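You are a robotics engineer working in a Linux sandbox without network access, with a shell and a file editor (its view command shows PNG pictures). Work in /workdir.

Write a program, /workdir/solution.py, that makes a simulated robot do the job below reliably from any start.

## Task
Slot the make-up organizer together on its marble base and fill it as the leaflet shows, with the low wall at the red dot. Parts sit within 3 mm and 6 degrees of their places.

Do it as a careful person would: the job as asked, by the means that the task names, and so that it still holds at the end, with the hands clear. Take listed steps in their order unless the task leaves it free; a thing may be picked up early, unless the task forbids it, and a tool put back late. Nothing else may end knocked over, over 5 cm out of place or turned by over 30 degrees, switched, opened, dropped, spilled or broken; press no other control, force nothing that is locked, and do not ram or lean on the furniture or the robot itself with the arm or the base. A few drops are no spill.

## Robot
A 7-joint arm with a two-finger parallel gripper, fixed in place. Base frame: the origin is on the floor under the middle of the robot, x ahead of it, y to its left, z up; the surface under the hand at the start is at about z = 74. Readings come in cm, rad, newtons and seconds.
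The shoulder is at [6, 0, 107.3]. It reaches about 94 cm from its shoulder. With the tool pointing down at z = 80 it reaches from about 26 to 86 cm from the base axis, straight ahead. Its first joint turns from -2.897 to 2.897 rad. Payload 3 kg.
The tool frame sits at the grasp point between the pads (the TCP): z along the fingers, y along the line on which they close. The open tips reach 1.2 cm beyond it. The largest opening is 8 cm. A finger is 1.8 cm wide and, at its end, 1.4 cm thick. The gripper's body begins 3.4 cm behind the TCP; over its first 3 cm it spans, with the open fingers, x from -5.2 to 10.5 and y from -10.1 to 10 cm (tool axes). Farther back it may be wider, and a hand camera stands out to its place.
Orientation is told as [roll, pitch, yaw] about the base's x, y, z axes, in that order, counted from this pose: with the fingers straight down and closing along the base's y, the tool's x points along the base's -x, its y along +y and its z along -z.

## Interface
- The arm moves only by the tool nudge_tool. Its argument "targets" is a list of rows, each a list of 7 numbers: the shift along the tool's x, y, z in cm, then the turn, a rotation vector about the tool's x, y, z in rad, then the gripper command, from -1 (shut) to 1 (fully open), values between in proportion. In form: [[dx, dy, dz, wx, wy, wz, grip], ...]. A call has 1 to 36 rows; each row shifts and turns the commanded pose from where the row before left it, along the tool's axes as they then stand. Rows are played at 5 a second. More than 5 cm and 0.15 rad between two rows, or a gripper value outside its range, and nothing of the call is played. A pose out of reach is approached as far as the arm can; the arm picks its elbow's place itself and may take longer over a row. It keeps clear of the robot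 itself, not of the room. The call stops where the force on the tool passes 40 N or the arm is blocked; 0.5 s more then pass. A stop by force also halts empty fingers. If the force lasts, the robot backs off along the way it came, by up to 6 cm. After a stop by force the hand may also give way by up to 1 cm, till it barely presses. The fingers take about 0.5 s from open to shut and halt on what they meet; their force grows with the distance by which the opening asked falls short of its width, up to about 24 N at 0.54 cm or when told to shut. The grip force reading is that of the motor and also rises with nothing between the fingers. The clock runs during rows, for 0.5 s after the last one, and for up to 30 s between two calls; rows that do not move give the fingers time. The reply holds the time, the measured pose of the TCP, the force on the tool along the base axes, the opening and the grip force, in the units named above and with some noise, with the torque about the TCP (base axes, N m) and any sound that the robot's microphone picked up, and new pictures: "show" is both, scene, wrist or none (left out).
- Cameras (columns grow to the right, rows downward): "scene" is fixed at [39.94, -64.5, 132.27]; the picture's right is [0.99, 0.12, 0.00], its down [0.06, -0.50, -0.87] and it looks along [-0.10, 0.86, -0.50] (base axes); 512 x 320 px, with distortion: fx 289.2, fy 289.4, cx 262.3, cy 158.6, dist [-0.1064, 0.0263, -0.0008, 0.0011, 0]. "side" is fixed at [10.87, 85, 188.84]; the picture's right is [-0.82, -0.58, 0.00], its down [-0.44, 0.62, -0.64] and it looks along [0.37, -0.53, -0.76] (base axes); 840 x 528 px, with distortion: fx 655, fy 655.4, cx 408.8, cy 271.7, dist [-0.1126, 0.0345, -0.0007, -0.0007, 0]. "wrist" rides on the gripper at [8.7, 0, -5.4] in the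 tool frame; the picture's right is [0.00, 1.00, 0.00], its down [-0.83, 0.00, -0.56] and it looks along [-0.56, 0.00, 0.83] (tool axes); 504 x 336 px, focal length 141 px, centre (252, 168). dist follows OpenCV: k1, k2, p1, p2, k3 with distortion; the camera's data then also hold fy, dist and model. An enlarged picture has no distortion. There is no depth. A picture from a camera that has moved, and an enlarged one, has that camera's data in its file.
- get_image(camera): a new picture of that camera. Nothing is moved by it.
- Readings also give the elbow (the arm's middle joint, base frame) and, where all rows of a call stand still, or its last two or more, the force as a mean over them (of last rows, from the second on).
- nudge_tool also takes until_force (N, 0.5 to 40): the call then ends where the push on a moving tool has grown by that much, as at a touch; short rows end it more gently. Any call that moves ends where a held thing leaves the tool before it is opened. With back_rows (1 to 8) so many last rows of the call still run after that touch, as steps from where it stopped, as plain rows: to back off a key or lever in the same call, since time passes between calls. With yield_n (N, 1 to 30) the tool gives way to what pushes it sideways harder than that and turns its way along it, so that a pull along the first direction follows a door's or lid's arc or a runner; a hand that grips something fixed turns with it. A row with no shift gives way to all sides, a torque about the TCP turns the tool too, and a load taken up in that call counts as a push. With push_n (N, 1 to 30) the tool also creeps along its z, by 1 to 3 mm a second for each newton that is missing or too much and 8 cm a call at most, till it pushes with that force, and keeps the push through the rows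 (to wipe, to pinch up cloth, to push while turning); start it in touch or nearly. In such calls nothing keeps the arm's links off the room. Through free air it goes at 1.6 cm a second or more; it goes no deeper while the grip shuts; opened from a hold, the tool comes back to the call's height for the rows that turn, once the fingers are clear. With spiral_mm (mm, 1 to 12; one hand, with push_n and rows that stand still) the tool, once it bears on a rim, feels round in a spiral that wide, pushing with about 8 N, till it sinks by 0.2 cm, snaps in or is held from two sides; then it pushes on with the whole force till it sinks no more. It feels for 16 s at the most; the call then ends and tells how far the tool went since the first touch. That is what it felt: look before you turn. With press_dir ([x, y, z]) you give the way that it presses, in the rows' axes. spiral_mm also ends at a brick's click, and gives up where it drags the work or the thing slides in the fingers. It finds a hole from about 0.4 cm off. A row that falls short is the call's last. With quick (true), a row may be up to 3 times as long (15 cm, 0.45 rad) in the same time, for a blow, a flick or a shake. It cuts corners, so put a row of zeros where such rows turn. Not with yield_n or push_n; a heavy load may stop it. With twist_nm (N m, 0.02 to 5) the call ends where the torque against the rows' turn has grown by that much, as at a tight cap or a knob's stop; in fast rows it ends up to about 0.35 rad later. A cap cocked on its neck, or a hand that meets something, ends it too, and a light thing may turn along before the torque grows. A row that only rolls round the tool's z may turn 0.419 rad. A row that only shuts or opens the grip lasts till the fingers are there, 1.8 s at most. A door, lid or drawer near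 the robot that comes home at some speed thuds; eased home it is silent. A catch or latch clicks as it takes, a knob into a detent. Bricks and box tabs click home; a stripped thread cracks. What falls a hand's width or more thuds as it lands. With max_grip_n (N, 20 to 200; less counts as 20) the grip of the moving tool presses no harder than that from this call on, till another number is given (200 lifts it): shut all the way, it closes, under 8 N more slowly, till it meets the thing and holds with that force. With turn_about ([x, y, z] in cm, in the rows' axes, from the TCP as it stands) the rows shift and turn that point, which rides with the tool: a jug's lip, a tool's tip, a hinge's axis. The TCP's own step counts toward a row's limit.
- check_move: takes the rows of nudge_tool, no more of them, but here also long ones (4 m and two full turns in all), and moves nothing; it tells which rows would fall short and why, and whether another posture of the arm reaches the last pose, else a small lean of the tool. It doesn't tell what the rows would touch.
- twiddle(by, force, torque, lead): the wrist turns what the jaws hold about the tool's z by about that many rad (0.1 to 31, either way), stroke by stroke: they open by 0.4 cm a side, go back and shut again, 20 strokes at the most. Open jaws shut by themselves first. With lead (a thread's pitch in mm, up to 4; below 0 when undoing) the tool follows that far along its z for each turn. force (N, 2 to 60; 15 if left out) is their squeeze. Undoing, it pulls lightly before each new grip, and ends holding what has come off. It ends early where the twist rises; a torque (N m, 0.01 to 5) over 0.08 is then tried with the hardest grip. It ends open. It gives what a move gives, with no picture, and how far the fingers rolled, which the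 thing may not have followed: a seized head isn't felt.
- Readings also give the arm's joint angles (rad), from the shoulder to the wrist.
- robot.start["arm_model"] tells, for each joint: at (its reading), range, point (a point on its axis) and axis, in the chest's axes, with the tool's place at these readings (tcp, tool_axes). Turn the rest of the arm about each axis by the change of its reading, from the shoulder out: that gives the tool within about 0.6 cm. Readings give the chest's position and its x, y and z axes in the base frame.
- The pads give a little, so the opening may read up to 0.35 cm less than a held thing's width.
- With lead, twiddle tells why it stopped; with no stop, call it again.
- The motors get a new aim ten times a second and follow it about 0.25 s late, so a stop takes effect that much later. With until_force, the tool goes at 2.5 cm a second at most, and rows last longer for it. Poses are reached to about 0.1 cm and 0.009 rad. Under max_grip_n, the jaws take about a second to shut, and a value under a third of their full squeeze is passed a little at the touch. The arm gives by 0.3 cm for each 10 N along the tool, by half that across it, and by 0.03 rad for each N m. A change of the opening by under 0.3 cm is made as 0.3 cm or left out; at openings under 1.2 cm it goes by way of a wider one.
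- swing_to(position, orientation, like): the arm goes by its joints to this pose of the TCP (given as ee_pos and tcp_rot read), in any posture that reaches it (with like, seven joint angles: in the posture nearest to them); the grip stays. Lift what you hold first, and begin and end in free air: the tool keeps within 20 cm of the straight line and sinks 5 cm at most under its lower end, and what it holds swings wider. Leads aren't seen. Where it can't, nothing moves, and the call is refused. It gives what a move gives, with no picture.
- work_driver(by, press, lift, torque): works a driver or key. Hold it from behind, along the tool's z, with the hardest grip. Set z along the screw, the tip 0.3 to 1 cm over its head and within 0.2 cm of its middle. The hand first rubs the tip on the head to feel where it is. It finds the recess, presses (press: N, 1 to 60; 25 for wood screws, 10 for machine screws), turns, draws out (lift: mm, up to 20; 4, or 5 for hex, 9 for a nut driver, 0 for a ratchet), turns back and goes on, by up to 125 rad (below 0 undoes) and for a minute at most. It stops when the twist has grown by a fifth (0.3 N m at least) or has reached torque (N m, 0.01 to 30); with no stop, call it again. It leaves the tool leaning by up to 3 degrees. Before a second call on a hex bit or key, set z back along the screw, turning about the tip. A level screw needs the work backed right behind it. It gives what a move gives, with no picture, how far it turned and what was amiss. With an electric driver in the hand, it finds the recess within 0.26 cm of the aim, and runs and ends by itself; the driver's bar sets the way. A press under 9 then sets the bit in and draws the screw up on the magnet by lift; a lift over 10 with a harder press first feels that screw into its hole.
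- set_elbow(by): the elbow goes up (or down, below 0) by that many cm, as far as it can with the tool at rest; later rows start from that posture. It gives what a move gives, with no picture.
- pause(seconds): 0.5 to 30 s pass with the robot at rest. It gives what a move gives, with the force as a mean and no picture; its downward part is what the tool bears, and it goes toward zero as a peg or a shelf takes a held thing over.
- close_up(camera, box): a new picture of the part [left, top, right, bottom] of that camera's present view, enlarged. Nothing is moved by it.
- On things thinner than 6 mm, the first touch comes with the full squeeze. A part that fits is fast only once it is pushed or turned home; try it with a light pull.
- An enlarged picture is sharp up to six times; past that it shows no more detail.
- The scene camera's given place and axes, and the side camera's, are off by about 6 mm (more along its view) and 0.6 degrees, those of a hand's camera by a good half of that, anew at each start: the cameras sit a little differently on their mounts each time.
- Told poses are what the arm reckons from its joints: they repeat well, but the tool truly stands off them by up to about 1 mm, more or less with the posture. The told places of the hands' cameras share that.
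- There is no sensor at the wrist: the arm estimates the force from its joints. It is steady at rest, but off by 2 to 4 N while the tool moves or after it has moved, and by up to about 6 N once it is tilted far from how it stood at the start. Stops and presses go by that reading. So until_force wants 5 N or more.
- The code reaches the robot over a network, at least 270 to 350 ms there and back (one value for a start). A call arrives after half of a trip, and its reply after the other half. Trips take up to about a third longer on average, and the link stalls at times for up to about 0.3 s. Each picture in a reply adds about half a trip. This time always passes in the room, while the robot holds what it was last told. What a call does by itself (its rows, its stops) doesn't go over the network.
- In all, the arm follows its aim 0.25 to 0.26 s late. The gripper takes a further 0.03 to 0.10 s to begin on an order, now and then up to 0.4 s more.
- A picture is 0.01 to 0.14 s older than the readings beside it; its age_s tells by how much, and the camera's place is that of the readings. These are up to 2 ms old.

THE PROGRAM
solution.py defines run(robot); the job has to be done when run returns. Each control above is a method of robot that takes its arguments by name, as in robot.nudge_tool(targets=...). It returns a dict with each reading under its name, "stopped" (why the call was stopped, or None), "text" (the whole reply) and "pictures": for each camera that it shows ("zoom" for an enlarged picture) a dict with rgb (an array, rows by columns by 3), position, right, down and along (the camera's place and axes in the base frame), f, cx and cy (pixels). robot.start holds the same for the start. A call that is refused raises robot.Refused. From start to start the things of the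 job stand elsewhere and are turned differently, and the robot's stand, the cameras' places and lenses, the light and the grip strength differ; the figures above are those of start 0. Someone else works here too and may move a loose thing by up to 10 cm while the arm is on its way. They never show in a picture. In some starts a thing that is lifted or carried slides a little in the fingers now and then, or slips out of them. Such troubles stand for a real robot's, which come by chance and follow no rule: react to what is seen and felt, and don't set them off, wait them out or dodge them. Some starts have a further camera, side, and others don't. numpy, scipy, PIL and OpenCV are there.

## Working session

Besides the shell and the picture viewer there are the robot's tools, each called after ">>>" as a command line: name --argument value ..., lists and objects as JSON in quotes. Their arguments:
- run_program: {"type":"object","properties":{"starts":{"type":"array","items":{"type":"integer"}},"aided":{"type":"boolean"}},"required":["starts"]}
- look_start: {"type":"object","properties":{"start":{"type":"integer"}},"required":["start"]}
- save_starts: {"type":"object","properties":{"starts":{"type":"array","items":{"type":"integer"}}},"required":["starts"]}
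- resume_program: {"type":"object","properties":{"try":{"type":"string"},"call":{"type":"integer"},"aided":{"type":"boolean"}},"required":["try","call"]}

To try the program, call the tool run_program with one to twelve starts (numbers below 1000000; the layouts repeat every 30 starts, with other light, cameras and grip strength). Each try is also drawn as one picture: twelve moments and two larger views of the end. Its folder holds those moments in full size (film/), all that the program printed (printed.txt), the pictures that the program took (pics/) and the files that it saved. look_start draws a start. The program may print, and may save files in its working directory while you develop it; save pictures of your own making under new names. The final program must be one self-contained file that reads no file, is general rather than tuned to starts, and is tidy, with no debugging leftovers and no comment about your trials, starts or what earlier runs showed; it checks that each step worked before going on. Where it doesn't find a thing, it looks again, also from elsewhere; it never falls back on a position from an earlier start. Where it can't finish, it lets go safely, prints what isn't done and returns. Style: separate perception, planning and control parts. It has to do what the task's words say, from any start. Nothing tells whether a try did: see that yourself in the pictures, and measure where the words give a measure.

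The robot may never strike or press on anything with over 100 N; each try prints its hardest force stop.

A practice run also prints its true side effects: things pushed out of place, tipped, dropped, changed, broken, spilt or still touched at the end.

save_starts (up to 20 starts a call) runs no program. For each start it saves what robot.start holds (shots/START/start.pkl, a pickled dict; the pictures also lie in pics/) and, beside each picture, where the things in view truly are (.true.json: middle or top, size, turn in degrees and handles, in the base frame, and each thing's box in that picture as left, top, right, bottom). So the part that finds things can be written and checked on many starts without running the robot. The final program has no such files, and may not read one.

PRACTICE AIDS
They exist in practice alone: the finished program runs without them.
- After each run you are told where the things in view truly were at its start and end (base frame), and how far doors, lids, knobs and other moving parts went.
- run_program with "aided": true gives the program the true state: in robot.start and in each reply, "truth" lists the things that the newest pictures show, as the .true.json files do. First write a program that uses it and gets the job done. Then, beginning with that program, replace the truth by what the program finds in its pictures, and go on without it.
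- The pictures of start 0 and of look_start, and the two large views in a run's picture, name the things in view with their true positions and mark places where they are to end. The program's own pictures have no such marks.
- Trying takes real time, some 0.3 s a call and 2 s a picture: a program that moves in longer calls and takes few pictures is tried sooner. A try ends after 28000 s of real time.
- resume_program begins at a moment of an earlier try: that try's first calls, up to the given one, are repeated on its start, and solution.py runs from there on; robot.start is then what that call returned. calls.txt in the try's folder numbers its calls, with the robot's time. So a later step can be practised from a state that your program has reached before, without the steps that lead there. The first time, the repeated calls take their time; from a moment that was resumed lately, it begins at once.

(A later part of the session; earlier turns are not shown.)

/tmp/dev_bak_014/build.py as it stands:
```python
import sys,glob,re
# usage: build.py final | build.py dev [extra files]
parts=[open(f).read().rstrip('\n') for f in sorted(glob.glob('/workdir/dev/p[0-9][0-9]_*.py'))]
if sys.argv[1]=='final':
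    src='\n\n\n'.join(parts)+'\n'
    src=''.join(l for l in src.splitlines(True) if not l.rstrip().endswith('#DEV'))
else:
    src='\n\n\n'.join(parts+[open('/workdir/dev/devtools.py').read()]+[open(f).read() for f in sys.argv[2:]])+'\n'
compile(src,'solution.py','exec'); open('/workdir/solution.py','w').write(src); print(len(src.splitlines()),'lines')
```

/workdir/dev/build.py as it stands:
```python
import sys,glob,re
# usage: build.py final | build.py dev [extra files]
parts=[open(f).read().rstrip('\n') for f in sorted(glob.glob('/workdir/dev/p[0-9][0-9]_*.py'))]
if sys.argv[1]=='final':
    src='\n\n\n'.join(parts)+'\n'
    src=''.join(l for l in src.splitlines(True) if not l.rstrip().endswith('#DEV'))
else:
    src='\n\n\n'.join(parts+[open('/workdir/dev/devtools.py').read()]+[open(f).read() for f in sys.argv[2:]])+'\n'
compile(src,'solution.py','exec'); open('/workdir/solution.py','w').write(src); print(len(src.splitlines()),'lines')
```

```bash
cd /workdir/dev; cat p70_control.py p75_survey.py
```

```text
# ======================================================================================
# Control: the hand and its camera
# ======================================================================================

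class Trouble(Exception):
    """A step went wrong in a way that another try may mend."""


class Hand:
    def __init__(self, robot):
        self.robot, self.arm = robot, Arm(robot.start)
        self.grip = min(robot.start["opening"] / 4 - 1, 1)
        self.held, self.in_hand = None, None  # a part, and its pose in the tool's frame
        self.note(robot.start)
        self.camera = Camera("wrist", robot.start["pictures"]["wrist"], self.tool)
        self.room_camera = Camera("scene", robot.start["pictures"]["scene"])

    def ask(self, control, **arguments):
        try:
            return control(**arguments)
        except self.robot.Refused as refusal:
            raise Trouble(f"the robot refused a call ({refusal})") from refusal

    def note(self, reply):
        rotation = Rotation.from_euler("xyz", reply["tcp_rot"]).as_matrix() @ TOOL_DOWN
        self.tool, self.joints = pose(reply["ee_pos"], rotation), np.array(reply["joint angles"])
        self.opening, self.force = reply["opening"], np.array(reply["force"])
        self.stopped = reply.get("stopped")
        if self.held:
            self.held.pose = self.tool @ self.in_hand
        self.reply = reply  #DEV

    def hold(self, part, T):
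        """Notes that a part, which is now at T, rides with the tool."""
        self.held, self.in_hand, part.pose = part, inverse(self.tool) @ T, T

    @property
    def load(self):
        """The boxes of the hand and of what it holds, in the tool's frame."""
        boxes = hand_boxes(self.opening)
        return boxes + self.held.kind.shape.boxes.at(self.in_hand) if self.held else boxes

    def rows(self, poses):
        steps = [inverse(A) @ B for A, B in zip([self.tool] + poses, poses)]
        return [[*step[:3, 3], *turn_vector(step[:3, :3]), self.grip] for step in steps]

    def play(self, rows, **options):
        """Plays rows of any number. Returns whether they all ran."""
        for first in range(0, len(rows), 36):
            targets = [[float(value) for value in row] for row in rows[first:first + 36]]
            self.note(self.ask(self.robot.nudge_tool, targets=targets, **options))
            if self.stopped:
                LOG('stopped', self.stopped, self.force)  #DEV
                return False
        return True

    def glide(self, T, step=1.5, **options):
        """Moves the tool in a straight line."""
        return self.play(self.rows(poses_between(self.tool, T, step)), **options)

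    def shift(self, offset, step=1.5, **options):
        return self.glide(shifted(self.tool, offset), step, **options)

    def settle(self, T):
        """Goes as near to a pose close by as the arm's steps of 1 mm and half a degree allow."""
        for attempt in range(7):
            miss = twist_between(self.tool, T)
            if attempt < 4 and np.abs(miss[3:]).max() > 0.0058:
                moved = self.glide(T, 1.0)
            elif np.abs(miss[:3]).max() > 0.058:
                moved = self.shift(np.round(miss[:3], 1) * (np.abs(miss[:3]) > 0.058), 1.0)
            else:
                break
            if not moved:
                return False
        return True

    def swing(self, posture, splits=3):
        """Goes by the joints to a posture, in shorter stretches if the robot refuses the whole."""
        T = self.arm.tool(posture)
        orientation = Rotation.from_matrix(T[:3, :3] @ TOOL_DOWN).as_euler("xyz")
        try:
            self.note(self.robot.swing_to(position=T[:3, 3].tolist(), like=posture.tolist(),
                                          orientation=orientation.tolist()))
        except self.robot.Refused:
            self.stopped = None
            LOG('  refused', self.joints, posture)  #DEV
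            return (splits > 0 and self.swing((self.joints + posture) / 2, splits - 1)
                    and self.swing(posture, splits - 1))
        if self.stopped or np.abs(self.joints - posture).max() > .15:  #DEV
            LOG('  swing', self.stopped, self.joints - posture)  #DEV
        return not self.stopped

    def open_to(self, opening):
        self.grip = float(np.clip(opening / 4 - 1, -1, 1))
        self.play([[0] * 6 + [self.grip]])

    def rest(self, seconds=0.5):
        self.note(self.robot.pause(seconds=seconds))

    def close_up(self, camera, box, robot):
        reply = self.ask(self.robot.close_up, camera=camera.name, box=box)
        return View(reply["pictures"]["zoom"], camera, robot)

    def picture(self, points, rows=215):
        """An enlarged view of the part of the wrist picture in which the points lie."""
        return self.close_up(self.camera, self.camera.box(apply(inverse(self.tool), points), rows),
                             (finger_boxes(self.opening) + HAND_BODY).at(self.tool))

    def room_picture(self, points):
        """The same from the camera that is fixed in the room."""
        centres, radii = self.arm.balls(self.joints)
        links = Boxes(centres, [np.eye(3)] * len(radii), np.outer(radii, [0.9] * 3))
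        return self.close_up(self.room_camera, self.room_camera.box(points),
                             links + hand_boxes(self.opening).grown(0.15).at(self.tool))
# ======================================================================================
# Control: travelling and looking
# ======================================================================================

class Scout:
    """Takes the camera about and keeps the scene up to date."""

    def __init__(self, hand, planner, steps):
        self.hand, self.planner, self.scene, self.steps = hand, planner, planner.scene, steps
        self.last_seen = []  # where parts went missing
        self.rounds = 0

    def travel(self, posture):
        """Goes to a posture, keeping the hand and what it holds clear of everything."""
        hand, obstacles = self.hand, self.scene.obstacles(self.hand.held)
        for _ in range(5):
            way = self.planner.route(hand.joints, posture, hand.load, obstacles)
            if way is None:
                LOG('  no route', hand.tool[:3, 3])  #DEV
                hand.shift(self.planner.escape(hand.joints, hand.load, obstacles), 1.0,
                           until_force=12)
                continue
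            missed = next((q for q in way if not hand.swing(q)), None)
            if missed is None:
                return
            if hand.stopped:
                raise Trouble("the arm was stopped on its way")
            self.planner.refused.append(missed)
            if missed is posture:
                break
        raise Trouble("the arm found no way")

    def go_to(self, T, like):
        """Travels to a pose of the tool, in a posture like the given one."""
        posture, _ = self.planner.posture(T, self.scene.obstacles(self.hand.held), like, 8)
        if posture is None:
            raise Trouble("a pose is out of reach")
        self.travel(posture)
        shift, angle = gap_between(self.hand.tool, T)
        if (shift > 0.4 or angle > 0.03) and not self.hand.glide(T, 1.0, until_force=12):
            raise Trouble("the hand met something")
        self.hand.rest()

    def look(self, target, offset, points, swivel=0.0):
        """The view of these points from about this offset from a target, if it can be had."""
        posture = self.planner.viewpoint(self.hand.camera.mount, target, target + offset,
                                         self.hand.joints, swivel)
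        if posture is None:
            LOG('  no viewpoint', target, offset)  #DEV
            return []
        self.travel(posture)
        self.hand.rest()
        return [self.hand.picture(points)]

    def look_around(self, target, radius):
        """Views of a place from three sides, which differ from call to call."""
        self.rounds += 1
        bearing = math.atan2(target[1], target[0]) + 0.4 * (self.rounds % 3 - 1)
        points = target + box_corners([-radius, -radius, -2], [radius, radius, 6])
        scale = np.clip(0.55 + 0.025 * radius, 0.75, 1.05)
        offsets = scale * np.array([[-15, -14, 32], [-15, 14, 32], [3, 0, 35]]) @ turn(Z * bearing).T
        return sum((self.look(target, offset, points) for offset in offsets), [])

    def find_base(self):
        """Finds the base, and with it the camera's true place on the hand and its tint."""
        hand, scene = self.hand, self.scene
        for y in (8, -20, 36, 0, 20):
            target = np.array([62, y, scene.table])
            views = self.look(target, [-14, 0, 42], target + box_corners([-32, -38, 0], [28, 38, 0]))
            if not views:
                continue
            T, share = best_fit(scene.base_shape, [spot_base(views[0], scene.table)], views,
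                                expectation([2, 2, 0.05, 0.002, 0.002, 0.1]), [1, 0.6, 0.3, 0.2], Boxes())
            LOG('spotted', T[:3, 3], '%.2f' % share)  #DEV
            if share < 0.25:
                continue
            fingers = [hand.picture(apply(hand.tool, box_corners(
                [-0.5, side * 3.8, -0.9], [1.2, side * 5.8, 1.5])), 288) for side in (1, -1)]
            outline, close = apply(T, box_corners([-9, -12, -2], [9, 12, 0])), []
            for offset, swivel in (([-3, 0, 27], 0), ([-17, 0, 22], 0),
                                   ([-4, -13, 24], 1.1), ([-4, 13, 24], -1.1)):
                close += self.look(T[:3, 3], offset, outline, swivel)
            T, share = calibrate_wrist(hand.camera, scene.base_shape, T, close,
                                       finger_shape(hand.opening), fingers,
                                       [1, 0.7, 0.5, 0.3, 0.2, 0.1, 0.06, 0.06])
            LOG('base', T[:3, 3], '%.2f' % share, twist_between(np.eye(4), hand.camera.error))  #DEV
            if share > 0.4 and len(close) > 2:
                scene.base, hand.camera.cast = T, colour_cast(T, close)
                return views
            hand.camera.error = np.eye(4)
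        raise Trouble("the base was not found")

    def find_walls(self, furniture):
        scene, views = self.scene, []
        centre = apply(furniture, np.mean(RACK_SLOTS, 0) + 3 * Z)
        for offset in ([-18, -3, 24], [-5, -14, 24], [2, -2, 26], [-16, 10, 24], [-10, -6, 28]):
            near = self.look(centre, offset, centre + box_corners([-14, -8, -3], [2, 8, 4]))
            if near:
                views += near + [self.hand.picture(centre + box_corners([2, -11, -3], [15, 11, 4]))]
            if len(views) >= 6:
                kinds = [step.kind for step in self.steps if step.kind.flat]
                found = find_walls(kinds, furniture, views, scene.obstacles())
                if len(found) == len(kinds):
                    break
        if len(views) >= 6:
            for kind, T in ((sighting.kind, sighting.pose) for sighting in found):
                scene.parts.append(Part(kind, T))
                scene.slots.append((T @ pose(-Z * kind.height / 2), kind.shape.size[0]))
            LOG('walls', *['%s %.2f %.2f' % (s.kind.name[0], s.colour, s.edges) for s in found])  #DEV

    def zones(self, rows):
        return [apply(self.scene.base, [x, y, 0]) for k, y in enumerate(rows)
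                for x in (-19, 16)[::1 - k % 2 * 2]]

    def survey(self):
        """Finds everything on the table, keeping high till that is done."""
        scene = self.scene
        views = self.find_base()
        scene.furnish(scene.base)
        scene.fixtures["leaflet"] = leaflet_shape().boxes.grown([3, 6, 1]).at(
            scene.base @ pose([19, 0, -2.6]))
        outline, from_room = apply(scene.base, box_corners([-11, -14, -2], [11, 14, 0])), []
        for zone in self.zones((-2, -40)):
            views += self.look_around(zone, 19)
            from_room.append(self.hand.room_picture(outline))
        DUMP('cal', base=scene.base, views=from_room + [self.hand.room_picture(apply(scene.base, box_corners([-15, -39, -2], [17, 39, 0])))])  #DEV
        self.room_share = calibrate_fixed(self.hand.room_camera, scene.base_shape, scene.base, from_room, Boxes())
        self.hand.room_camera.cast = colour_cast(scene.base, from_room)
        LOG('room %.2f' % self.room_share, twist_between(np.eye(4), self.hand.room_camera.error)); SHOW('room', from_room, [(scene.base_shape, scene.base)])  #DEV
        furniture, share = find_furniture(scene.base, views)
        scene.furnish(furniture)
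        leaflet, seen = find_leaflet(furniture, views)
        LOG('furniture', twist_between(scene.base, furniture), '%.2f' % share, 'leaflet', twist_between(furniture, leaflet), '%.2f' % seen)  #DEV
        if seen > 0.25:
            scene.fixtures["leaflet"] = leaflet_shape().boxes.at(leaflet)
        self.find_walls(furniture)
        self.collect(views, *scene.region(apply(scene.base, [0, -20, 0]), 45))

    def missing(self):
        kinds = [step.kind for step in self.steps]
        for part in self.scene.parts:
            kinds.remove(part.kind)
        return kinds

    def add(self, sighting):
        LOG('  found', sighting.kind.name, sighting.pose[:3, 3], 'tilt %.0f c%.2f e%.2f' % (math.degrees(tilt_of(sighting.pose)), sighting.colour, sighting.edges))  #DEV
        self.scene.parts.append(Part(sighting.kind, sighting.pose))

    def collect(self, views, low, high):
        """Adds the missing parts that these views show in a region, or in their places."""
        scene = self.scene
        for step in self.steps:
            if step.kind in self.missing() and scene.open_for(step):
                for sighting in find_seated(step, views, scene):
                    self.add(sighting)
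        while True:
            kinds = self.missing()
            found = (find_parts([kind for kind in kinds if not kind.flat], views, scene, low, high)
                     or find_fallen_wall([kind for kind in kinds if kind.flat], views, scene, low, high))
            if not found:
                break
            for sighting in found:
                self.add(sighting)
        scene.take_stock(self.steps)

    def lose(self, part):
        LOG('  lost', part.kind.name, part.pose[:3, 3])  #DEV
        self.scene.parts.remove(part)
        self.last_seen.append(part.pose[:3, 3])

    def review(self, views, near=()):
        """Measures anew the parts that the views show well, and drops those that have gone.

        Walls and seated parts need a close look, unless they have plainly moved.
        """
        scene = self.scene
        for part in list(scene.parts):
            if part is self.hand.held or scene.locked(part):
                continue
            cover, guided = scene.obstacles(part), part.step or part.kind.flat
            clear = clear_views(part, views, cover, 0.12 if part.step else 0.4)
            if len(clear) < 2:
                continue
            sighting = sight_again(part, clear, scene)
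            if guided and part not in near and not plainly_moved(part, sighting, clear, cover):
                continue
            LOG('  review', part.kind.name, 'c%.2f e%.2f' % (sighting.colour, sighting.edges), twist_between(part.pose, sighting.pose))  #DEV
            if not (sighting.convincing or sighting.possible and guided):
                self.lose(part)
            elif not (part.step and scene.in_place(part.kind, sighting.pose, part.step)):
                if part.step: LOG('  unseated', part.kind.name)  #DEV
                part.pose, part.step = sighting.pose, None
        scene.take_stock(self.steps)

    def examine(self, place, radius=10):
        """Has a close look from three sides at the parts around a place."""
        views = self.look_around(place, radius)
        SHOW('examine', views, [(p.kind.shape, p.pose) for p in self.scene.parts if p.boxes.distance(place) < radius - 2])  #DEV
        self.review(views, [part for part in self.scene.parts
                            if part.boxes.distance(place) < radius - 2])

    def search(self):
        """Looks for missing parts: where they were last seen, then all over the table."""
        places = [(place, radius) for radius in (13, 21) for place in self.last_seen]
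        known = list(self.scene.parts)
        for place, radius in places + [(zone, 19) for zone in self.zones((-40, -2, 38))]:
            if not self.missing():
                break
            place = np.r_[place[:2], self.scene.table + 3]
            views = self.look_around(place, radius)
            SHOW('search', views, [])  #DEV
            self.review(views)
            self.collect(views, *self.scene.region(place, radius + 4))
        self.last_seen = []
        for part in [part for part in self.scene.parts if part not in known]:
            self.examine(part.pose[:3, 3], 12)
```

```bash
cd /workdir/dev; cat p80_work.py; cat devtools.py
```

```text
# ======================================================================================
# Control: picking parts up and putting them in
# ======================================================================================

class Fitter:
    """Carries out moves, checking each stage by sight and by feel."""

    # Where one try after another is made to get a part in: along it and across it.
    PROBES = np.array([0 * X, 0 * X, X, -X, Y, -Y, 2 * X, -2 * X, X + Y, -X - Y, X - Y, Y - X,
                       2 * Y, -2 * Y]) * [0.2, 0.17, 0]

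    def __init__(self, scout):
        self.scout, self.hand, self.planner = scout, scout.hand, scout.planner
        self.scene = scout.scene
        self.width, self.origin = None, None  # of the held part, and where it was taken

    @property
    def grasp(self):
        return Grasp(inverse(self.hand.in_hand), self.hand.opening, held=True)

    def check_hold(self):
        if self.hand.held and self.hand.opening < min(self.width - 0.34, 0.6 * self.width):
            part, self.hand.held = self.hand.held, None
            self.scout.lose(part)
            self.scout.last_seen.append(self.origin)
            raise Trouble(f"the {part.kind.name} slipped out of the fingers")

    def confirm(self, part):
        """Looks at a part from just above it. Returns the small shift that it shows."""
        scene, kind = self.scene, part.kind
        wide = self.hand.picture(part.pose[:3, 3] + box_corners([-20, -20, -4], [20, 20, 6]))
        for other in scene.loose():
            if not other.vouched and seems_gone(other, wide, scene.obstacles(other)):
                SHOW('moved', [wide], [(other.kind.shape, other.pose)])  #DEV
                other.vouched = True
                self.scout.examine(other.pose[:3, 3], 12)
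                raise Trouble(f"the {other.kind.name} seems to have been moved")
        view = self.hand.picture(part.boxes.grown(0.5).corners())
        sigmas = [0.04, 0.15, 0.03, 0.03, 0.002, 0.005] if kind.flat else [0.15] * 3 + [0.01, 0.01, 0.03]
        sighting = refit(kind, part.pose, [view], scene.obstacles(part), sigmas)
        LOG('  pre c%.2f e%.2f' % (sighting.colour, sighting.edges), twist_between(part.pose, sighting.pose)); SHOW('pre', [view], [(kind.shape, sighting.pose)])  #DEV
        shift, angle = gap_between(part.pose, sighting.pose)
        if sighting.edges < 0.3 or shift > 0.6 or angle > 0.2:
            raise Trouble(f"the {kind.name} isn't as it was")
        change, part.pose = sighting.pose @ inverse(part.pose), sighting.pose
        return change

    def pick(self, move):
        hand, part, grasp, dock = self.hand, move.part, move.grasp, move.take
        hand.open_to(dock.opening)
        self.scout.go_to(dock.bare, dock.posture)
        aim, way_back = self.confirm(part) @ dock.tool, hand.tool
        if hand.glide(aim, 1.0, until_force=10) and hand.settle(aim):
            deeper = -self.feel(aim[:3, 2], 0, 0.7) if grasp.edgewise else 0
            hand.open_to(0)
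            hand.rest()
            LOG('  grip', hand.opening, hand.reply['gripper_force'], hand.force, deeper)  #DEV
            aligned = hand.tool @ pose(-Z * deeper) @ inverse(grasp.tool)
            askew = gap_between(aligned, nearest_turn(part.kind, part.pose, aligned))[1]
            widest = grasp.width / math.cos(askew) + 1.8 * math.tan(askew) + 0.3
            if grasp.width - 0.38 < hand.opening < widest:
                self.width, self.origin, part.step = grasp.width, part.pose[:3, 3], None
                turned = part.kind.flat or hand.opening < grasp.width + 0.3
                hand.hold(part, aligned if turned else part.pose)
                self.lift(dock.goal.lift)
                return
            hand.open_to(dock.opening)
        hand.glide(way_back, 1.0)
        raise Trouble(f"the {part.kind.name} could not be gripped")

    def lift(self, height):
        free = self.hand.shift(Z * height, 0.5, until_force=22)
        self.check_hold()
        if not free:
            raise Trouble(f"the {self.hand.held.kind.name} sticks")

    def measure_hold(self):
        """Measures how the part sits between the fingers. Returns the wrist camera's view."""
        hand, part = self.hand, self.hand.held
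        hand.rest()
        self.check_hold()
        for _ in range(3):
            expected = part.pose
            near = hand.picture(part.boxes.grown(0.8).corners(), 288)
            far = hand.room_picture(part.boxes.grown(3).corners())
            hand.hold(part, fit_held(part.kind, expected, hand.tool, near, far,
                                     self.scene.obstacles(part)))
            DUMP('held', kind=part.kind.name, T=expected, tool=hand.tool, views=[near, far], cover=vars(self.scene.obstacles(part)), fit=part.pose, truth=hand.robot.get_image(camera='wrist').get('truth') if 'truth' in hand.reply else None); SHOW('held', [far], [(part.kind.shape, part.pose)])  #DEV
            shift, angle = gap_between(expected, part.pose)
            if shift < 0.3 and angle < 0.06:
                break
        return near

    def measure_seat(self, step, view):
        """The seat as it shows in the same pictures as the part that hangs over it."""
        scene, load = self.scene, self.hand.held.kind.shape.boxes.at(self.hand.held.pose)
        seat = scene.seat(step)
        views = [view, self.hand.picture(
            np.r_[step.kind.shape.boxes.at(seat).grown(2).corners(), load.corners()])]
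        assembly = scene.assembly()
        cover = load.grown(0.05) + sum((p.boxes for p in scene.loose() if p is not self.hand.held), Boxes())
        base, share = best_fit(assembly, [scene.base], views,
                               expectation([0.2, 0.2, 0.05, 0.002, 0.002, 0.01]),
                               [0.3, 0.15, 0.08, 0.05], cover)
        LOG('  assembly %.2f' % share, twist_between(scene.base, base)); SHOW('hover', views, [(step.kind.shape, self.hand.held.pose), (assembly, base)])  #DEV
        change = base @ inverse(scene.base) if share > 0.25 else np.eye(4)
        if step.host:
            host = scene.seated(step.host)
            sighting = refit(host.kind, change @ host.pose, views,
                             load + scene.obstacles(host, self.hand.held), [0.12, 0.12, 0.03, 0.003, 0.003, 0.02])
            LOG('  host c%.2f e%.2f' % (sighting.colour, sighting.edges), twist_between(host.pose, sighting.pose))  #DEV
            if sighting.edges > 0.3:
                change = sighting.pose @ inverse(host.pose)
        return change @ seat

    def feel(self, way, distance, beyond):
        """Goes a distance along a way, and a little beyond if nothing is met there.

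        Returns how far short of that distance the hand came to rest.
        """
        hand = self.hand
        hand.rest()
        bias, end = hand.force, hand.tool[:3, 3] + distance * way
        stops = [distance - 0.8] * int(distance > 2) + [0.35, 0.1]
        for stop in stops + (list(np.arange(-0.1, -beyond - 0.11, -0.2)) if beyond else [0]):
            short = (end - hand.tool[:3, 3]) @ way
            if short < stop + 0.05:
                continue
            free = hand.shift(way * (short - stop), 0.25, until_force=8)
            hand.rest()
            self.check_hold()
            push, short = (bias - hand.force) @ way, (end - hand.tool[:3, 3]) @ way
            LOG('    down', hand.tool[:3, 3] - end, hand.force - bias)  #DEV
            if push > 4:
                hand.shift(-way * round(push / 40, 1))
                break
            if not free:
                return max(short - 0.4, stop)
        return short

    def lower(self, target, beyond):
        """Lowers the held part to a pose. Returns how far above it the part came to rest."""
        return self.feel(-Z, (self.hand.held.pose - target)[2, 3], beyond)

    def put(self, goals, step=None):
        """Brings the held part down to one of the goals over which it hangs, and lets go."""
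        hand, part = self.hand, self.hand.held
        for probe in self.PROBES:
            view = self.measure_hold()
            if step:
                seat = nearest_turn(part.kind, self.measure_seat(step, view), self.hand.held.pose)
                goals = self.planner.seat_goals(step, seat)
            dock = self.planner.release(part, self.grasp, goals, np.eye(4)[None])
            if dock is None:
                raise Trouble(f"the {part.kind.name} has shifted too far in the fingers")
            goal = dock.goal
            along = unit(np.cross(goal.pose[:3, 1], Z))
            entry = shifted(dock.laden, np.c_[along, np.cross(Z, along), Z] @ (probe - 0.8 * Z))
            if not (hand.glide(shifted(entry, 0.5 * Z), 1.0, until_force=10) and hand.settle(entry)):
                raise Trouble(f"the {part.kind.name} met something")
            short = self.lower(shifted(goal.pose, Z * goal.drop), 0 if goal.drop else 0.9)
            LOG('  short %.2f drop %.1f' % (short, goal.drop))  #DEV
            if short < (0.3 if part.kind.flat else 0.9):
                self.let_go(dock)
                return
            self.lift(dock.laden[2, 3] - hand.tool[2, 3])
        raise Trouble(f"the {part.kind.name} doesn't go in")

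    def let_go(self, dock):
        part, self.hand.held = self.hand.held, None
        part.pose = dock.goal.pose
        self.hand.open_to(dock.opening)
        self.hand.shift(dock.bare[:3, 3] - dock.tool[:3, 3], 0.8, until_force=15)
        self.hand.rest()

    def check_result(self, part, step):
        """Looks from where the hand has withdrawn to, and from all sides if there is doubt."""
        view = self.hand.picture(part.boxes.grown(0.5).corners())
        along = 0.04 if part.kind.flat else 0.12
        sighting = refit(part.kind, part.pose, [view], self.scene.obstacles(part),
                         [along, 0.12, 0.12, 0.03, 0.01, 0.02])
        LOG('  done c%.2f e%.2f' % (sighting.colour, sighting.edges), twist_between(part.pose, sighting.pose)); SHOW('done', [view], [(part.kind.shape, sighting.pose)])  #DEV
        part.pose, part.handy = sighting.pose, tilt_of(sighting.pose) < 0.1
        fine = not step or self.scene.in_place(part.kind, part.pose, step)
        if step:
            self.scene.record(part, step)
        if not (fine and sighting.convincing):
            self.scout.examine(part.pose[:3, 3], 9)

    def carry(self, dock):
        try:
            self.scout.go_to(dock.laden, dock.posture)
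        finally:
            self.check_hold()

    def perform(self, move):
        LOG('== ' + move.part.kind.name, 'to seat' if move.step else 'aside', 'rough' if move.take.goal.actual is not None else '', 'from', move.part.pose[:3, 3], 'to', move.leave.goal.pose[:3, 3], 'pad', move.grasp.tool[:3, 3], 'tilts %.0f %.0f' % tuple(180 - math.degrees(tilt_of(d.tool)) for d in (move.take, move.leave)), 'cost %.1f %.1f' % (move.take.cost, move.leave.cost))  #DEV
        self.pick(move)
        if move.step:
            self.carry(move.leave)
            self.put([move.leave.goal], move.step)
            self.check_result(move.part, move.step)
        else:
            self.unload()

    def unload(self):
        """Frees the hand, by putting what it holds on a free spot."""
        part = self.hand.held
        docks = (self.planner.release(part, self.grasp, self.planner.rest_goals(part, standing),
                                      part.kind.symmetries) for standing in (True, False))
        dock = next(filter(None, docks), None)
        if dock is None:
            self.abandon()
            return
        self.carry(dock)
        self.put([dock.goal])
        self.check_result(part, None)

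    def abandon(self):
        """Sets the held part down on a free spot just as it hangs, and lets it settle."""
        part = self.hand.held
        dock = self.planner.release(part, self.grasp, self.planner.hanging_goals(part), np.eye(4)[None])
        if dock is None:
            raise Trouble(f"there is no place to leave the {part.kind.name}")
        self.carry(dock)
        self.lower(dock.goal.pose, 0.9)
        self.let_go(dock)
        self.scout.lose(part)


# ======================================================================================
# The job
# ======================================================================================

TABLE = 74.0
MOST_TROUBLES = 8  # at one step
MOST_MOVES = 70


class Job:
    def __init__(self, robot):
        self.hand, self.scene, self.steps = Hand(robot), Scene(TABLE), leaflet_steps()
        self.planner = Planner(self.hand.arm, self.scene)
        self.scout = Scout(self.hand, self.planner, self.steps)
        self.fitter = Fitter(self.scout)

    def undone(self):
        return [step for step in self.steps if not self.scene.seated(step)]

    def inspect(self):
        """Checks from all sides that what has gone into the organizer is still in place."""
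        self.scout.examine(self.scene.base[:3, 3] + 4 * Z, 12)

    def advance(self, step):
        """Makes one move towards a step."""
        if self.hand.held:
            self.fitter.unload()
            self.inspect()
        if self.scout.last_seen or step.kind in self.scout.missing():
            self.scout.search()
        if self.undone()[0] is not step:
            return
        move = self.planner.next_move(step)
        if move is None:
            for part in self.scene.loose():
                if part.kind is step.kind and part in self.scene.parts:
                    self.scout.examine(part.pose[:3, 3], 12)
            raise Trouble(f"there is no way to bring the {step.kind.name} to its place")
        try:
            self.fitter.perform(move)
        except Trouble:
            move.part.troubles += 1
            if not self.hand.held and not self.scout.last_seen:
                self.scout.examine(move.part.pose[:3, 3])
            raise

    def assemble(self):
        self.scout.survey()
        if self.scout.missing():
            self.scout.search()
        troubles = dict.fromkeys(self.steps, 0)
        for _ in range(MOST_MOVES):
            if not self.undone():
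                self.inspect()
                if not self.undone():
                    return
            step = self.undone()[0]
            try:
                self.advance(step)
            except Trouble as trouble:
                LOG('TROUBLE', trouble); print('%.0f' % self.hand.reply['clock'], trouble)  #DEV
                troubles[step] += 1
                if troubles[step] >= MOST_TROUBLES or sum(troubles.values()) >= 3 * MOST_TROUBLES:
                    raise

    def finish(self):
        """Lets go of anything that is still held, and takes the hand clear of the work."""
        hand = self.hand
        for put_down in (self.fitter.unload, self.fitter.abandon):
            if hand.held:
                with contextlib.suppress(Trouble):
                    put_down()
        if hand.held:
            hand.shift(-30 * Z, 0.5, until_force=8)
            hand.open_to(min(hand.opening + 2, 8))
        hand.shift(6 * Z, until_force=10)


def run(robot):
    job = Job(robot)
    try:
        job.assemble()
    except Trouble as trouble:
        print(f"Stopped: {trouble}.")
    job.finish()
    undone = [step.kind.name for step in job.undone()]
    print("Not done: " + ", ".join(undone) if undone else "The organizer is assembled and filled.")
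import pickle as _pk, time as _time
np.set_printoptions(precision=3,suppress=True,linewidth=200)
_T0=_time.time(); _N=[0]
def LOG(*a):
    with open('log.txt','a') as f: print('%4.0f'%(_time.time()-_T0),*a,file=f)
def SHOW(name,views,items,cover=None):
    for v in views:
        im=v.rgb.copy()
        for (shape,T),col in zip(items,itertools.cycle([(0,255,0),(255,0,255),(0,255,255)])):
            P,_=visible_edges(shape,T,v,v.robot+(cover if cover is not None else Boxes()))
            for u in v.project(P)[0]: cv2.circle(im,tuple(int(round(c*16)) for c in u),8,col,-1,cv2.LINE_AA,4)
        cv2.putText(im,'%d %s'%(_N[0],name),(3,12),0,.45,(255,255,0),1)
        cv2.imwrite('v%03d_%s.jpg'%(_N[0],name.replace(' ','_')),im[...,::-1]); _N[0]+=1
def DUMP(name,**k):
    k['views']=[dict(rgb=cv2.imencode('.png',v.rgb)[1],f=v.f,centre=v.centre,told=v.told,error=v.camera.error,cast=v.camera.cast,mount=v.camera.told_mount,robot=vars(v.robot)) for v in k['views']]
    _pk.dump(k,open('d%03d_%s.pkl'%(_N[0],name),'wb'))
```

```bash
cd /workdir/dev; cat p42_walls.py p45_site.py; cat t21.py t36.py t38.py
```

```text
# ======================================================================================
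# Perception: finding a wall that has fallen, by its long straight edges
# ======================================================================================

class Clues:
    """The edges in a view that border on some colour and belong to nothing that is known."""

    def __init__(self, view, colour, outlines, scene):
        self.view = view
        products, grain = view.tensor(0.7)
        xx, xy, yy = np.moveaxis(products, 2, 0)
        coloured = cv2.blur(likeness(view)[COLOURS.index(colour)], (3, 3))
        wanted = cv2.dilate(coloured, np.ones((7, 7))) / np.float32(255)
        pixels = np.indices(wanted.shape)[::-1, 2::4, 2::4].transpose(1, 2, 0)
        far = (view.eye + 99 * view.rays(pixels)).reshape(-1, 3)
        printed = scene.fixtures["leaflet"].only([0]).hide(far, view.eye).reshape(pixels.shape[:2])
        wanted *= cv2.resize(1 - 0.7 * printed.astype("f4"), wanted.shape[::-1])
        cover, unknown = scene.obstacles().grown(-0.15), np.ones_like(wanted)
        for shape, T in outlines:
            points, tangents = visible_edges(shape, T, view, cover)
            ends = view.project(points[:, None] + tangents[:, None] * [[-0.25], [0.25]])[0]
            cv2.polylines(unknown, np.round(ends).astype("i4"), False, 0.35, 3)
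        wanted *= unknown
        sure = wanted * np.clip((np.sqrt((xx + yy) / grain) - 1.5) / 4, 0, 1) / (xx + yy + 1e-6)
        self.field = cv2.GaussianBlur(np.dstack([sure * (xx - yy), sure * 2 * xy]), (0, 0), 1.3)

    def along(self, pixels, ways):
        """How well the picture bears out edges that run so through pixels: from -1 to 1."""
        x, y = np.moveaxis(unit(ways), -1, 0)
        cos, sin = np.moveaxis(sample(self.field, pixels), -1, 0)
        return cos * (y * y - x * x) - 2 * sin * x * y

    def support(self, points, tangents):
        pixels = self.view.project(points)[0]
        return self.along(pixels, self.view.project(points + 0.01 * tangents)[0] - pixels)

    def lines(self):
        """The rays to both ends of each straight edge."""
        found = cv2.createLineSegmentDetector().detect(self.view.rgb[..., 1].copy())[0]
        ends = np.zeros((1, 2, 2)) if found is None else found.reshape(-1, 2, 2)
        spans = ends[:, 1:] - ends[:, :1]
        merits = (self.along(ends[:, :1] + np.linspace(0, 1, 9)[:, None] * spans, spans).mean(1)
                  * np.linalg.norm(spans[:, 0], axis=1))
        return self.view.rays(ends[np.argsort(-merits)[:40]])


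def straight_edges(clues, cover, low, high, count=14):
    """Straight edges in a region, as poses with x along them."""
    ends = []
    for (eye, rays), (other_eye, others) in itertools.permutations(
            [(clue.view.eye, clue.lines()) for clue in clues], 2):
        planes = np.cross(others[:, 0], others[:, 1])
        depths = (planes @ (other_eye - eye)) / (rays @ planes.T + 1e-12)
        ends.append(eye + (depths.transpose(0, 2, 1)[..., None] * rays[:, None]).reshape(-1, 2, 3))
    ends = np.concatenate(ends)
    middles, spans = ends.mean(1), ends[:, 1] - ends[:, 0]
    lengths = np.linalg.norm(spans, axis=1)
    likely = (((middles > low - Z) & (middles < high)).all(1) & (lengths > 3) & (lengths < 20)
              & (np.abs(spans[:, 2]) < 0.6 * lengths))
    middles, ways = middles[likely], unit(spans[likely])
    if not len(ways):
        return []
    points = middles[:, None] + np.linspace(-6, 6, 13)[:, None] * ways[:, None]
    support = np.mean([clue.support(points, ways[:, None]) for clue in clues], 0)
    scores = (support * (cover.distance(points) > 0.2)).mean(1)
    edges = []
    while len(edges) < count and scores.max() > 0.03:
        middle, way = middles[scores.argmax()], ways[scores.argmax()]
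        across = unit(np.cross(Z, way))
        edges.append(pose(middle, np.c_[way, across, np.cross(way, across)]))
        for clue in clues:  # other guesses at the same edge lie in one plane with it and the eye
            offsets = (points[:, [0, -1]] - middle) @ unit(np.cross(way, clue.view.eye - middle))
            scores[np.abs(offsets).max(1) < 0.6] *= 0.5 ** (1 / len(clues))
        scores[np.linalg.norm(np.cross(points - middle, way), axis=2).max(1) < 1.0] = 0
    return edges


def wall_along(kind, edge, clues, cover):
    """The likeliest poses of a wall that has its top or its bottom along an edge."""
    points, tangents = kind.shape.edges[:, 0], kind.shape.edges[:, 1]
    outline = np.flatnonzero((points[:, 1] > 0) & (np.abs(tangents[:, 1]) < 0.5))[::4]
    lengthwise = np.flatnonzero(np.abs(tangents[:, 0]) > 0.9)
    half, poses = kind.shape.size[0] / 2, []
    for rim, yaw in itertools.product((np.argmin, np.argmax), (0, math.pi)[:2 // len(kind.symmetries)]):
        point, way = kind.shape.edges[lengthwise[rim(points[lengthwise, 2])], :2]
        own = inverse(pose((point - way * point[0] / way[0]) * [1, 0, 1], np.c_[way, Y, np.cross(way, Y)]))
        rolled = [pose(rotation=turn(X * roll) @ turn(Z * yaw)) @ own for roll in np.arange(0, math.tau, 0.1)]
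        slid = [edge @ pose(X * slide) for slide in np.arange(2 - half, half - 2, 0.35)]
        poses.append((np.array(slid)[:, None] @ rolled).reshape(-1, 4, 4))
    poses = np.concatenate(poses)
    poses = poses[cover.distance(poses[:, :3, 3]) > 0]
    turned = poses[:, :3, :3].transpose(0, 2, 1)
    lines = points[outline] * [1, 0, 1] @ turned + poses[:, None, :3, 3], tangents[outline] @ turned
    scores = np.mean([clue.support(*lines).mean(1) for clue in clues], 0)
    best = np.argsort(-scores)[:200]
    right, shown = kind.skin.areas(poses[best], [clue.view for clue in clues])
    guesses = sorted(zip(scores[best] * right / (shown + 1), poses[best]), key=lambda guess: -guess[0])
    return itertools.islice(((score, kind, T) for score, T in guesses
                             if -1.3 < kind.shape.boxes.at(T).gap(cover) < 0.8), 2)


def find_fallen_wall(kinds, views, scene, low, high):
    """The best sighting, if there is one, of a wall of one of these kinds in a region."""
    if not kinds or len(views) < 2:
        return []
    cover, outlines, guesses = scene.obstacles(), scene.outlines(), []
    for kind in dict.fromkeys(kinds):
        clues = [Clues(view, kind.shape.colours[0], outlines, scene) for view in views]
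        for edge in straight_edges(clues, cover, low, high):
            guesses += wall_along(kind, edge, clues, cover)
    turns = [pose(side * WALL / 2 * Y, turn(X * over)) for side in (1, -1) for over in (0, math.pi)]
    sightings = [refit(kind, T @ turned, views, cover, [0.3, 0.2, 0.3, 0.06, 0.03, 0.03])
                 for _, kind, T in sorted(guesses, key=lambda guess: -guess[0])[:6]
                 for turned in turns]
    best = max((sighting for sighting in sightings
                if -1.3 < sighting.kind.shape.boxes.at(sighting.pose).gap(cover) < 0.8),
               key=lambda sighting: sighting.evidence, default=None)
    if best: LOG('  fallen', best.kind.name, best.pose[:3, 3], 'tilt %.0f c%.2f e%.2f gap %.2f' % (math.degrees(tilt_of(best.pose)), best.colour, best.edges, best.kind.shape.boxes.at(best.pose).gap(cover)))  #DEV
    return [best] if best and best.convincing and best.edges > 0.45 else []
def colour_cast(base, views):
    """The tint that the camera gives to the white marble."""
    points = apply(base, np.random.default_rng(0).uniform([-7, -10, 0], [7, 10, 0], (300, 3)))
    values = [tints(sample(view.rgb, view.project(points)[0][None])[0]) for view in views]
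    return np.median(np.concatenate(values), 0) * [1, 1, 0]


def best_fit(shape, starts, views, information, reaches, cover):
    """Of fits from several starts, the one that finds most edges, and the share of them found."""
    fits = [fit_edges(shape, T, views, information, reaches, cover) for T in starts]
    hits = [edge_hits(shape, T, views, cover, max(reaches[-1], 0.12)) for T in fits]
    shares = [found.sum() / (len(found) + 5) for found in hits]
    return fits[int(np.argmax(shares))], max(shares)


def calibrate_fixed(camera, shape, T, views, cover):
    """Finds a fixed camera's true place from how it shows a shape that is known to be at T."""
    told = camera.told_mount
    starts = [shifted(T, told[:3, :3] @ [x, y, 0])
              for x, y in itertools.product((0, -1.5, 1.5), repeat=2)]
    shown, share = best_fit(shape, starts, views, expectation([1.2] * 3 + [0.012] * 3),
                            [1.2, 0.7, 0.4, 0.25, 0.15, 0.12], cover)
    camera.error = inverse(told) @ T @ inverse(shown) @ told
    return share


def find_furniture(base, views):
    """The mat, the rack and the stand lie around the base."""
    cover = (base_shape().boxes + Boxes.spanning([-11.5, 17, -0.5], [14, 35, 4])).at(base)
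    information = expectation([1, 1, 0.03, 0.001, 0.001, 0.02])
    T, share = best_fit(furniture_shape(), [base], views, information, [0.3, 0.15], cover)
    if share > 0.4:
        return T, share
    starts = [shifted(base, [x, y, 0]) for x, y in itertools.product((0, -2, 2, -4, 4), repeat=2)]
    return best_fit(furniture_shape(), starts, views, information, [1.2, 0.6, 0.3, 0.15], cover)


def find_leaflet(furniture, views):
    """The leaflet stands along the mat's far edge."""
    starts = [furniture @ pose([x, y, -BASE_HEIGHT - MAT_HEIGHT])
              for x in (17.8, 19, 20.2) for y in np.arange(-4.8, 5, 1.2)]
    return best_fit(leaflet_shape(), starts, views, expectation([2, 2, 0.05, 0.002, 0.01, 0.05]),
                    [1.2, 0.7, 0.4, 0.2, 0.15], Boxes())


def find_walls(kinds, furniture, views, cover):
    """Which wall stands how in each slot of the rack, beginning with the nearest slot."""
    found, wanted = [], list(kinds)
    for slot in RACK_SLOTS:
        sightings = []
        for kind in dict.fromkeys(wanted):
            for yaw in (math.pi / 2, -math.pi / 2)[:2 // len(kind.symmetries)]:
                T = furniture @ pose(slot + Z * kind.height / 2, turn(Z * yaw))
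                sightings.append(refit(kind, T, views, cover, [0.15, 0.1, 0.05, 0.02, 0.003, 0.004]))
        best = max(sightings, key=lambda sighting: sighting.evidence, default=None)
        if best is not None and best.convincing:
            wanted.remove(best.kind)
            found.append(best)
            cover += best.kind.shape.boxes.at(best.pose)
    return found


def refit(kind, T, views, cover, sigmas):
    """Fits a part that should be at T, give or take these sigmas in its own axes."""
    reaches = [reach for reach in (0.6, 0.4, 0.25) if reach < 2.5 * max(sigmas[:3])]
    cover = cover.grown(-0.08)
    T = fit_edges(kind.shape, T, views, expectation(sigmas, T[:3, :3]),
                  reaches + [0.15, 0.08, 0.05], cover)
    return judge(kind, T, views, cover)


def find_seated(step, views, scene):
    """The sighting, if there is one, of a part that has fallen into a step's place."""
    part, cover = Part(step.kind, scene.seat(step)), scene.obstacles()
    clear = clear_views(part, views, cover, 0.12)
    sighting = refit(part.kind, part.pose, clear, cover, [0.2] * 3 + [0.03] * 3) if clear else None
    return [sighting] if len(clear) > 1 and sighting.convincing and sighting.edges > 0.55 else []


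def sight_again(part, views, scene):
    """The best fit of a known part, about where it is thought to be."""
    kind, cover, sigmas = part.kind, scene.obstacles(part), [0.2, 0.2, 0.2, 0.03, 0.03, 0.03]
    sighting = refit(kind, part.pose, views, cover, sigmas)
    if sighting.edges > 0.62 or part.step and not kind.flat:
        return sighting
    if kind.flat:  # it may have tipped to one side of its slot
        foot = part.pose[:3, 3] - Z * (part.pose[2, 3] - part.boxes.corners()[:, 2].min())
        others = [refit(kind, turned_about(part.pose, foot, lean * np.cross(Z, part.pose[:3, 1])),
                        views, cover, sigmas) for lean in (0.06, -0.06, 0.13, -0.13)]
    else:
        colour, spine = next(iter(kind.skin.cues.items()))
        point = apply(part.pose, spine.mean(0))
        others = sightings_at(point, [(kind, colour)], views, cover, scene.floor(point))
    return max([sighting] + [other for other in others
                             if other.edges > max(sighting.edges + 0.05, 0.5)],
               key=lambda other: other.evidence)


def plainly_moved(part, sighting, views, cover):
    """Whether a sighting fits the pictures much better than the pose that a part had."""
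    kept = refit(part.kind, part.pose, views, cover, [0.1, 0.1, 0.1, 0.004, 0.004, 0.004])
    return sighting.convincing and sighting.edges > kept.edges + 0.1


def fit_in_two(kind, T, near, far, information, reaches, cover):
    """Fits a part in a wrist view and a room view, which may be a millimetre or two apart.

    Returns the pose and the evidence for it.
    """
    expected, offset = T, np.zeros(3)
    information = block_diag(information, np.eye(3) / 0.15 ** 2)
    for reach in reaches:
        rows, matches = [], []
        for view, apart in ((near, 0), (far, 1)):
            seen = shifted(T, apart * offset)
            for match in edge_matches(kind.shape, seen, [view], cover, reach):
                rows.append(np.c_[match.rows(seen[:3, 3]), apart * match.gradient])
                matches.append(match)
        if matches:
            pull = information @ np.r_[twist_between(T, expected), -offset]
            step = robust_step(np.concatenate(rows), matches, information, pull)
            T, offset = twisted(T, step[:6]), offset + step[6:]
    return T, (rate(kind, T, [near], cover).evidence
               + rate(kind, shifted(T, offset), [far], cover).evidence - (offset @ offset) / 0.15 ** 2)


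def fit_held(kind, T, tool, near, far, cover):
    """Fits a part that should be at T between the fingers, but may have slid or swung there."""
    def fit(start, play, reaches):
        sigmas = [play, 0.08, play, wobble, 0.12 * play, wobble]
        return fit_in_two(kind, start, near, far, expectation(sigmas, tool[:3, :3]), reaches, cover)

    wobble = 0.05 if Grasp(inverse(T) @ tool, 0).edgewise else 0.006
    firm, firm_evidence = fit(T, 0.1, [0.25, 0.15, 0.08, 0.05, 0.03])
    down = unit(-tool[2, :3] * [1, 0, 1])
    starts = [tool @ pose(sink * down + aside * np.cross(Y, down), turn(Y * swing)) @ inverse(tool) @ T
              for sink, aside, swing in itertools.product(
                  (0, 0.7, 1.4, 2.1), (-0.45, 0.45), (-0.36, -0.22, -0.08, 0.08, 0.22, 0.36))]
    rough = sorted((fit(start, 0.4, [0.45, 0.3, 0.15]) for start in starts), key=lambda item: -item[1])
    slid, evidence = max((fit(start, 0.3, [0.15, 0.08, 0.05, 0.03]) for start, _ in rough[:3]),
                         key=lambda item: item[1])
    LOG('  held firm %.1f' % firm_evidence, twist_between(inverse(tool) @ T, inverse(tool) @ firm)[[0, 1, 2, 4]], 'slid %.1f' % evidence, twist_between(inverse(tool) @ T, inverse(tool) @ slid)[[0, 1, 2, 4]])  #DEV
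    return slid if evidence > firm_evidence + 3 + 0.1 * abs(firm_evidence) else firm


def clear_views(part, views, cover, least=0.4):
    """The views that show at least this share of what the part turns towards them."""
    def shown(view):
        points = apply(part.pose, part.kind.skin.points)
        facing = ((view.eye - points) * (part.kind.skin.normals @ part.pose[:3, :3].T)).sum(1) > 0
        points = points[facing]
        return (view.contains(view.project(points)[0])
                & ~(cover + view.robot).hide(points, view.eye)).mean()

    return [view for view in views if shown(view) >= least]


def seems_gone(part, view, cover):
    """Whether a view from close by lacks a part's colours where they should show."""
    share, area = part.kind.skin.share(part.pose, [view], cover)
    return (not part.kind.flat and np.linalg.norm(part.pose[:3, 3] - view.eye) < 40
            and share < 0.25 and area > 4 and bool(clear_views(part, [view], cover, 0.6)))
from lib import *
for n in map(int,sys.argv[1:]):
    st=pickle.load(open(f'../shots/{n}/start.pkl','rb')); sc=layout_scene(n); sc.furnish(sc.base); sc.fixtures.pop('wall'); sc.fixtures['leaflet']=leaflet_shape().boxes.at(sc.base@pose([18.6,-1+(n%5-2)*1.3,-2.6]))
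    sc.parts=[p for p in sc.parts if p.boxes.gap(sc.fixtures['leaflet'])>-.5 or print('overlap',p.kind.name) or 1]
    pl=Planner(Arm(st),sc); t0=time.time(); out=[]; LOG=lambda *a:None
    import lib; lib.LOG=lambda *a:None
    for s in steps():
        for k in range(6):
            t1=time.time(); m=pl.next_move(s)
            if m is None: out.append('FAIL:'+s.kind.name+str([p.pose[:2,3].round().tolist() for p in sc.loose() if p.kind is s.kind])); p=[p for p in sc.loose() if p.kind is s.kind][0]; p.pose=sc.seat(s); p.step=s; break
            p=m.part; c=m.grasp.cost+m.take.cost+m.leave.cost
            if not m.step or m.take.goal.actual is not None or c>12: out.append('%s%s%s(%.0f,%.0fs)'%('' if m.step else '>',p.kind.name[:4],'~' if m.take.goal.actual is not None else '',c,time.time()-t1))
            p.pose=m.leave.goal.pose; p.step=m.step; p.handy=tilt_of(p.pose)<.1
            if m.step: break
        else: out.append('LOOP'+s.kind.name)
    print(n,'%.0fs'%(time.time()-t0),*out,flush=True)
from lib import *
import lib
st=pickle.load(open('../shots/6/start.pkl','rb'))
sc=layout_scene(6); sc.furnish(sc.base); sc.fixtures.pop('wall'); sc.fixtures['leaflet']=leaflet_shape().boxes.at(sc.base@pose([17.45,0,-2.6]))
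p=[p for p in sc.parts if p.kind.name=='bottle'][0]
p.pose=pose([82.485,-43.403,76.414],turn(Z*math.radians(float(sys.argv[1])))@turn(Y*math.pi/2))
sc.parts=[q for q in sc.parts if q.kind.name!='dark holder' and not q.kind.flat]
pl=Planner(Arm(st),sc); print(pl.arm.shoulder, sc.fixtures['table'].corners().min(0),sc.fixtures['table'].corners().max(0))
ign=[q for q in sc.parts if not q.kind.flat]
ob=sc.obstacles(p,*ign); lift=pl.freeing_lift(p); print('lift',lift)
import collections
C=collections.Counter()
for g in p.kind.grasps:
    for goal in pl.options(g,pl.rough_sources(p,g,lift)+[Goal(p.pose,lift)],p.kind.symmetries):
        tool=goal.pose@g.tool
        if not pl.arm.may_reach(tool): C['reach']+=1; continue
        if not np.isfinite(pl.crowding([tool],g.width+2.2,ob)):
            C['crowd']+=1; why=[k for k,v in sc.fixtures.items() if not np.isfinite(pl.crowding([tool],g.width+2.2,v))]; C[str(why)]+=1; continue
        q,c=pl.posture(tool,ob)
        if q is None: C['posture']+=1; Q=pl.arm.postures(tool); print('   nopost',len(Q),(Q[:,3]-pl.arm.straight).max() if len(Q) else 0, pl.arm_gaps(Q,ob).max() if len(Q) else 0); continue
        d=pl.dock(p,g,goal,ob,(1.6,1.1))
        print(g.tool[:3,3],'tilt %.0f'%(180-math.degrees(tilt_of(tool))),'ang %.2f'%gap_between(p.pose,nearest_turn(p.kind,goal.pose,p.pose))[1],'c %.1f'%c,q,d and '%.1f'%d.cost)
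print(C)
m=pl.shifting(p,ign); print(m and (m.take.cost,[q.kind.name for q in ign if q is not p and pl.in_the_way(q,m)]))
print(pl.next_move(steps()[9]))
from lib import *
import lib
F=pickle.load(open('fallen.pkl','rb'))
for n in map(int,sys.argv[1:]):
    sc,kind,D=drop_scene(n); T,Ps=F[n]
    for p,P in zip(sc.parts,Ps): p.pose=P
    p=Part(kind,T); sc.parts.append(p); pl=Planner(Arm(pickle.load(open(f'../shots/{n}/start.pkl','rb'))),sc)
    for q in sc.loose():
        if q.kind is kind and q is not p: q.troubles=5
    step=next(s for s in steps() if not sc.seated(s))
    print(n,kind.name,T[:3,3],'tilt %.0f'%math.degrees(tilt_of(T)))
    for k in range(6):
        t0=time.time(); m=pl.next_move(step)
        if not m: print('    FAIL %.0fs'%(time.time()-t0)); break
        print('   ','*' if m.part is p else ' ',m.part.kind.name,'seat' if m.step else 'aside','edge' if m.grasp.edgewise else '','rough %.2f'%gap_between(m.part.pose,nearest_turn(m.part.kind,m.take.goal.pose,m.part.pose))[1] if m.take.goal.actual is not None else '','pad',m.grasp.tool[:3,3],'to',m.leave.goal.pose[:3,3],'%.0f'%math.degrees(tilt_of(m.leave.goal.pose)),'tilts %.0f %.0f'%tuple(180-math.degrees(tilt_of(d.tool)) for d in (m.take,m.leave)),'cost %.1f %.1f %.1f'%(m.grasp.cost,m.take.cost,m.leave.cost),'%.0fs'%(time.time()-t0),flush=True)
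        m.part.pose=m.leave.goal.pose; m.part.handy=tilt_of(m.part.pose)<.1
        if m.step:
            if m.part is p: break
            sc.record(m.part,step); step=next(s for s in steps() if not sc.seated(s))
```

```bash
cd /workdir/dev; export OMP_NUM_THREADS=1 OPENBLAS_NUM_THREADS=1; cp ../solution.py /workdir/dev/solution_018.py.bak; python3 build.py dev; python3 lint.py | head -80
```

```text
2654 lines
unused globals ['run']
unused members ['spread']
unknown members []
long lines 30
```

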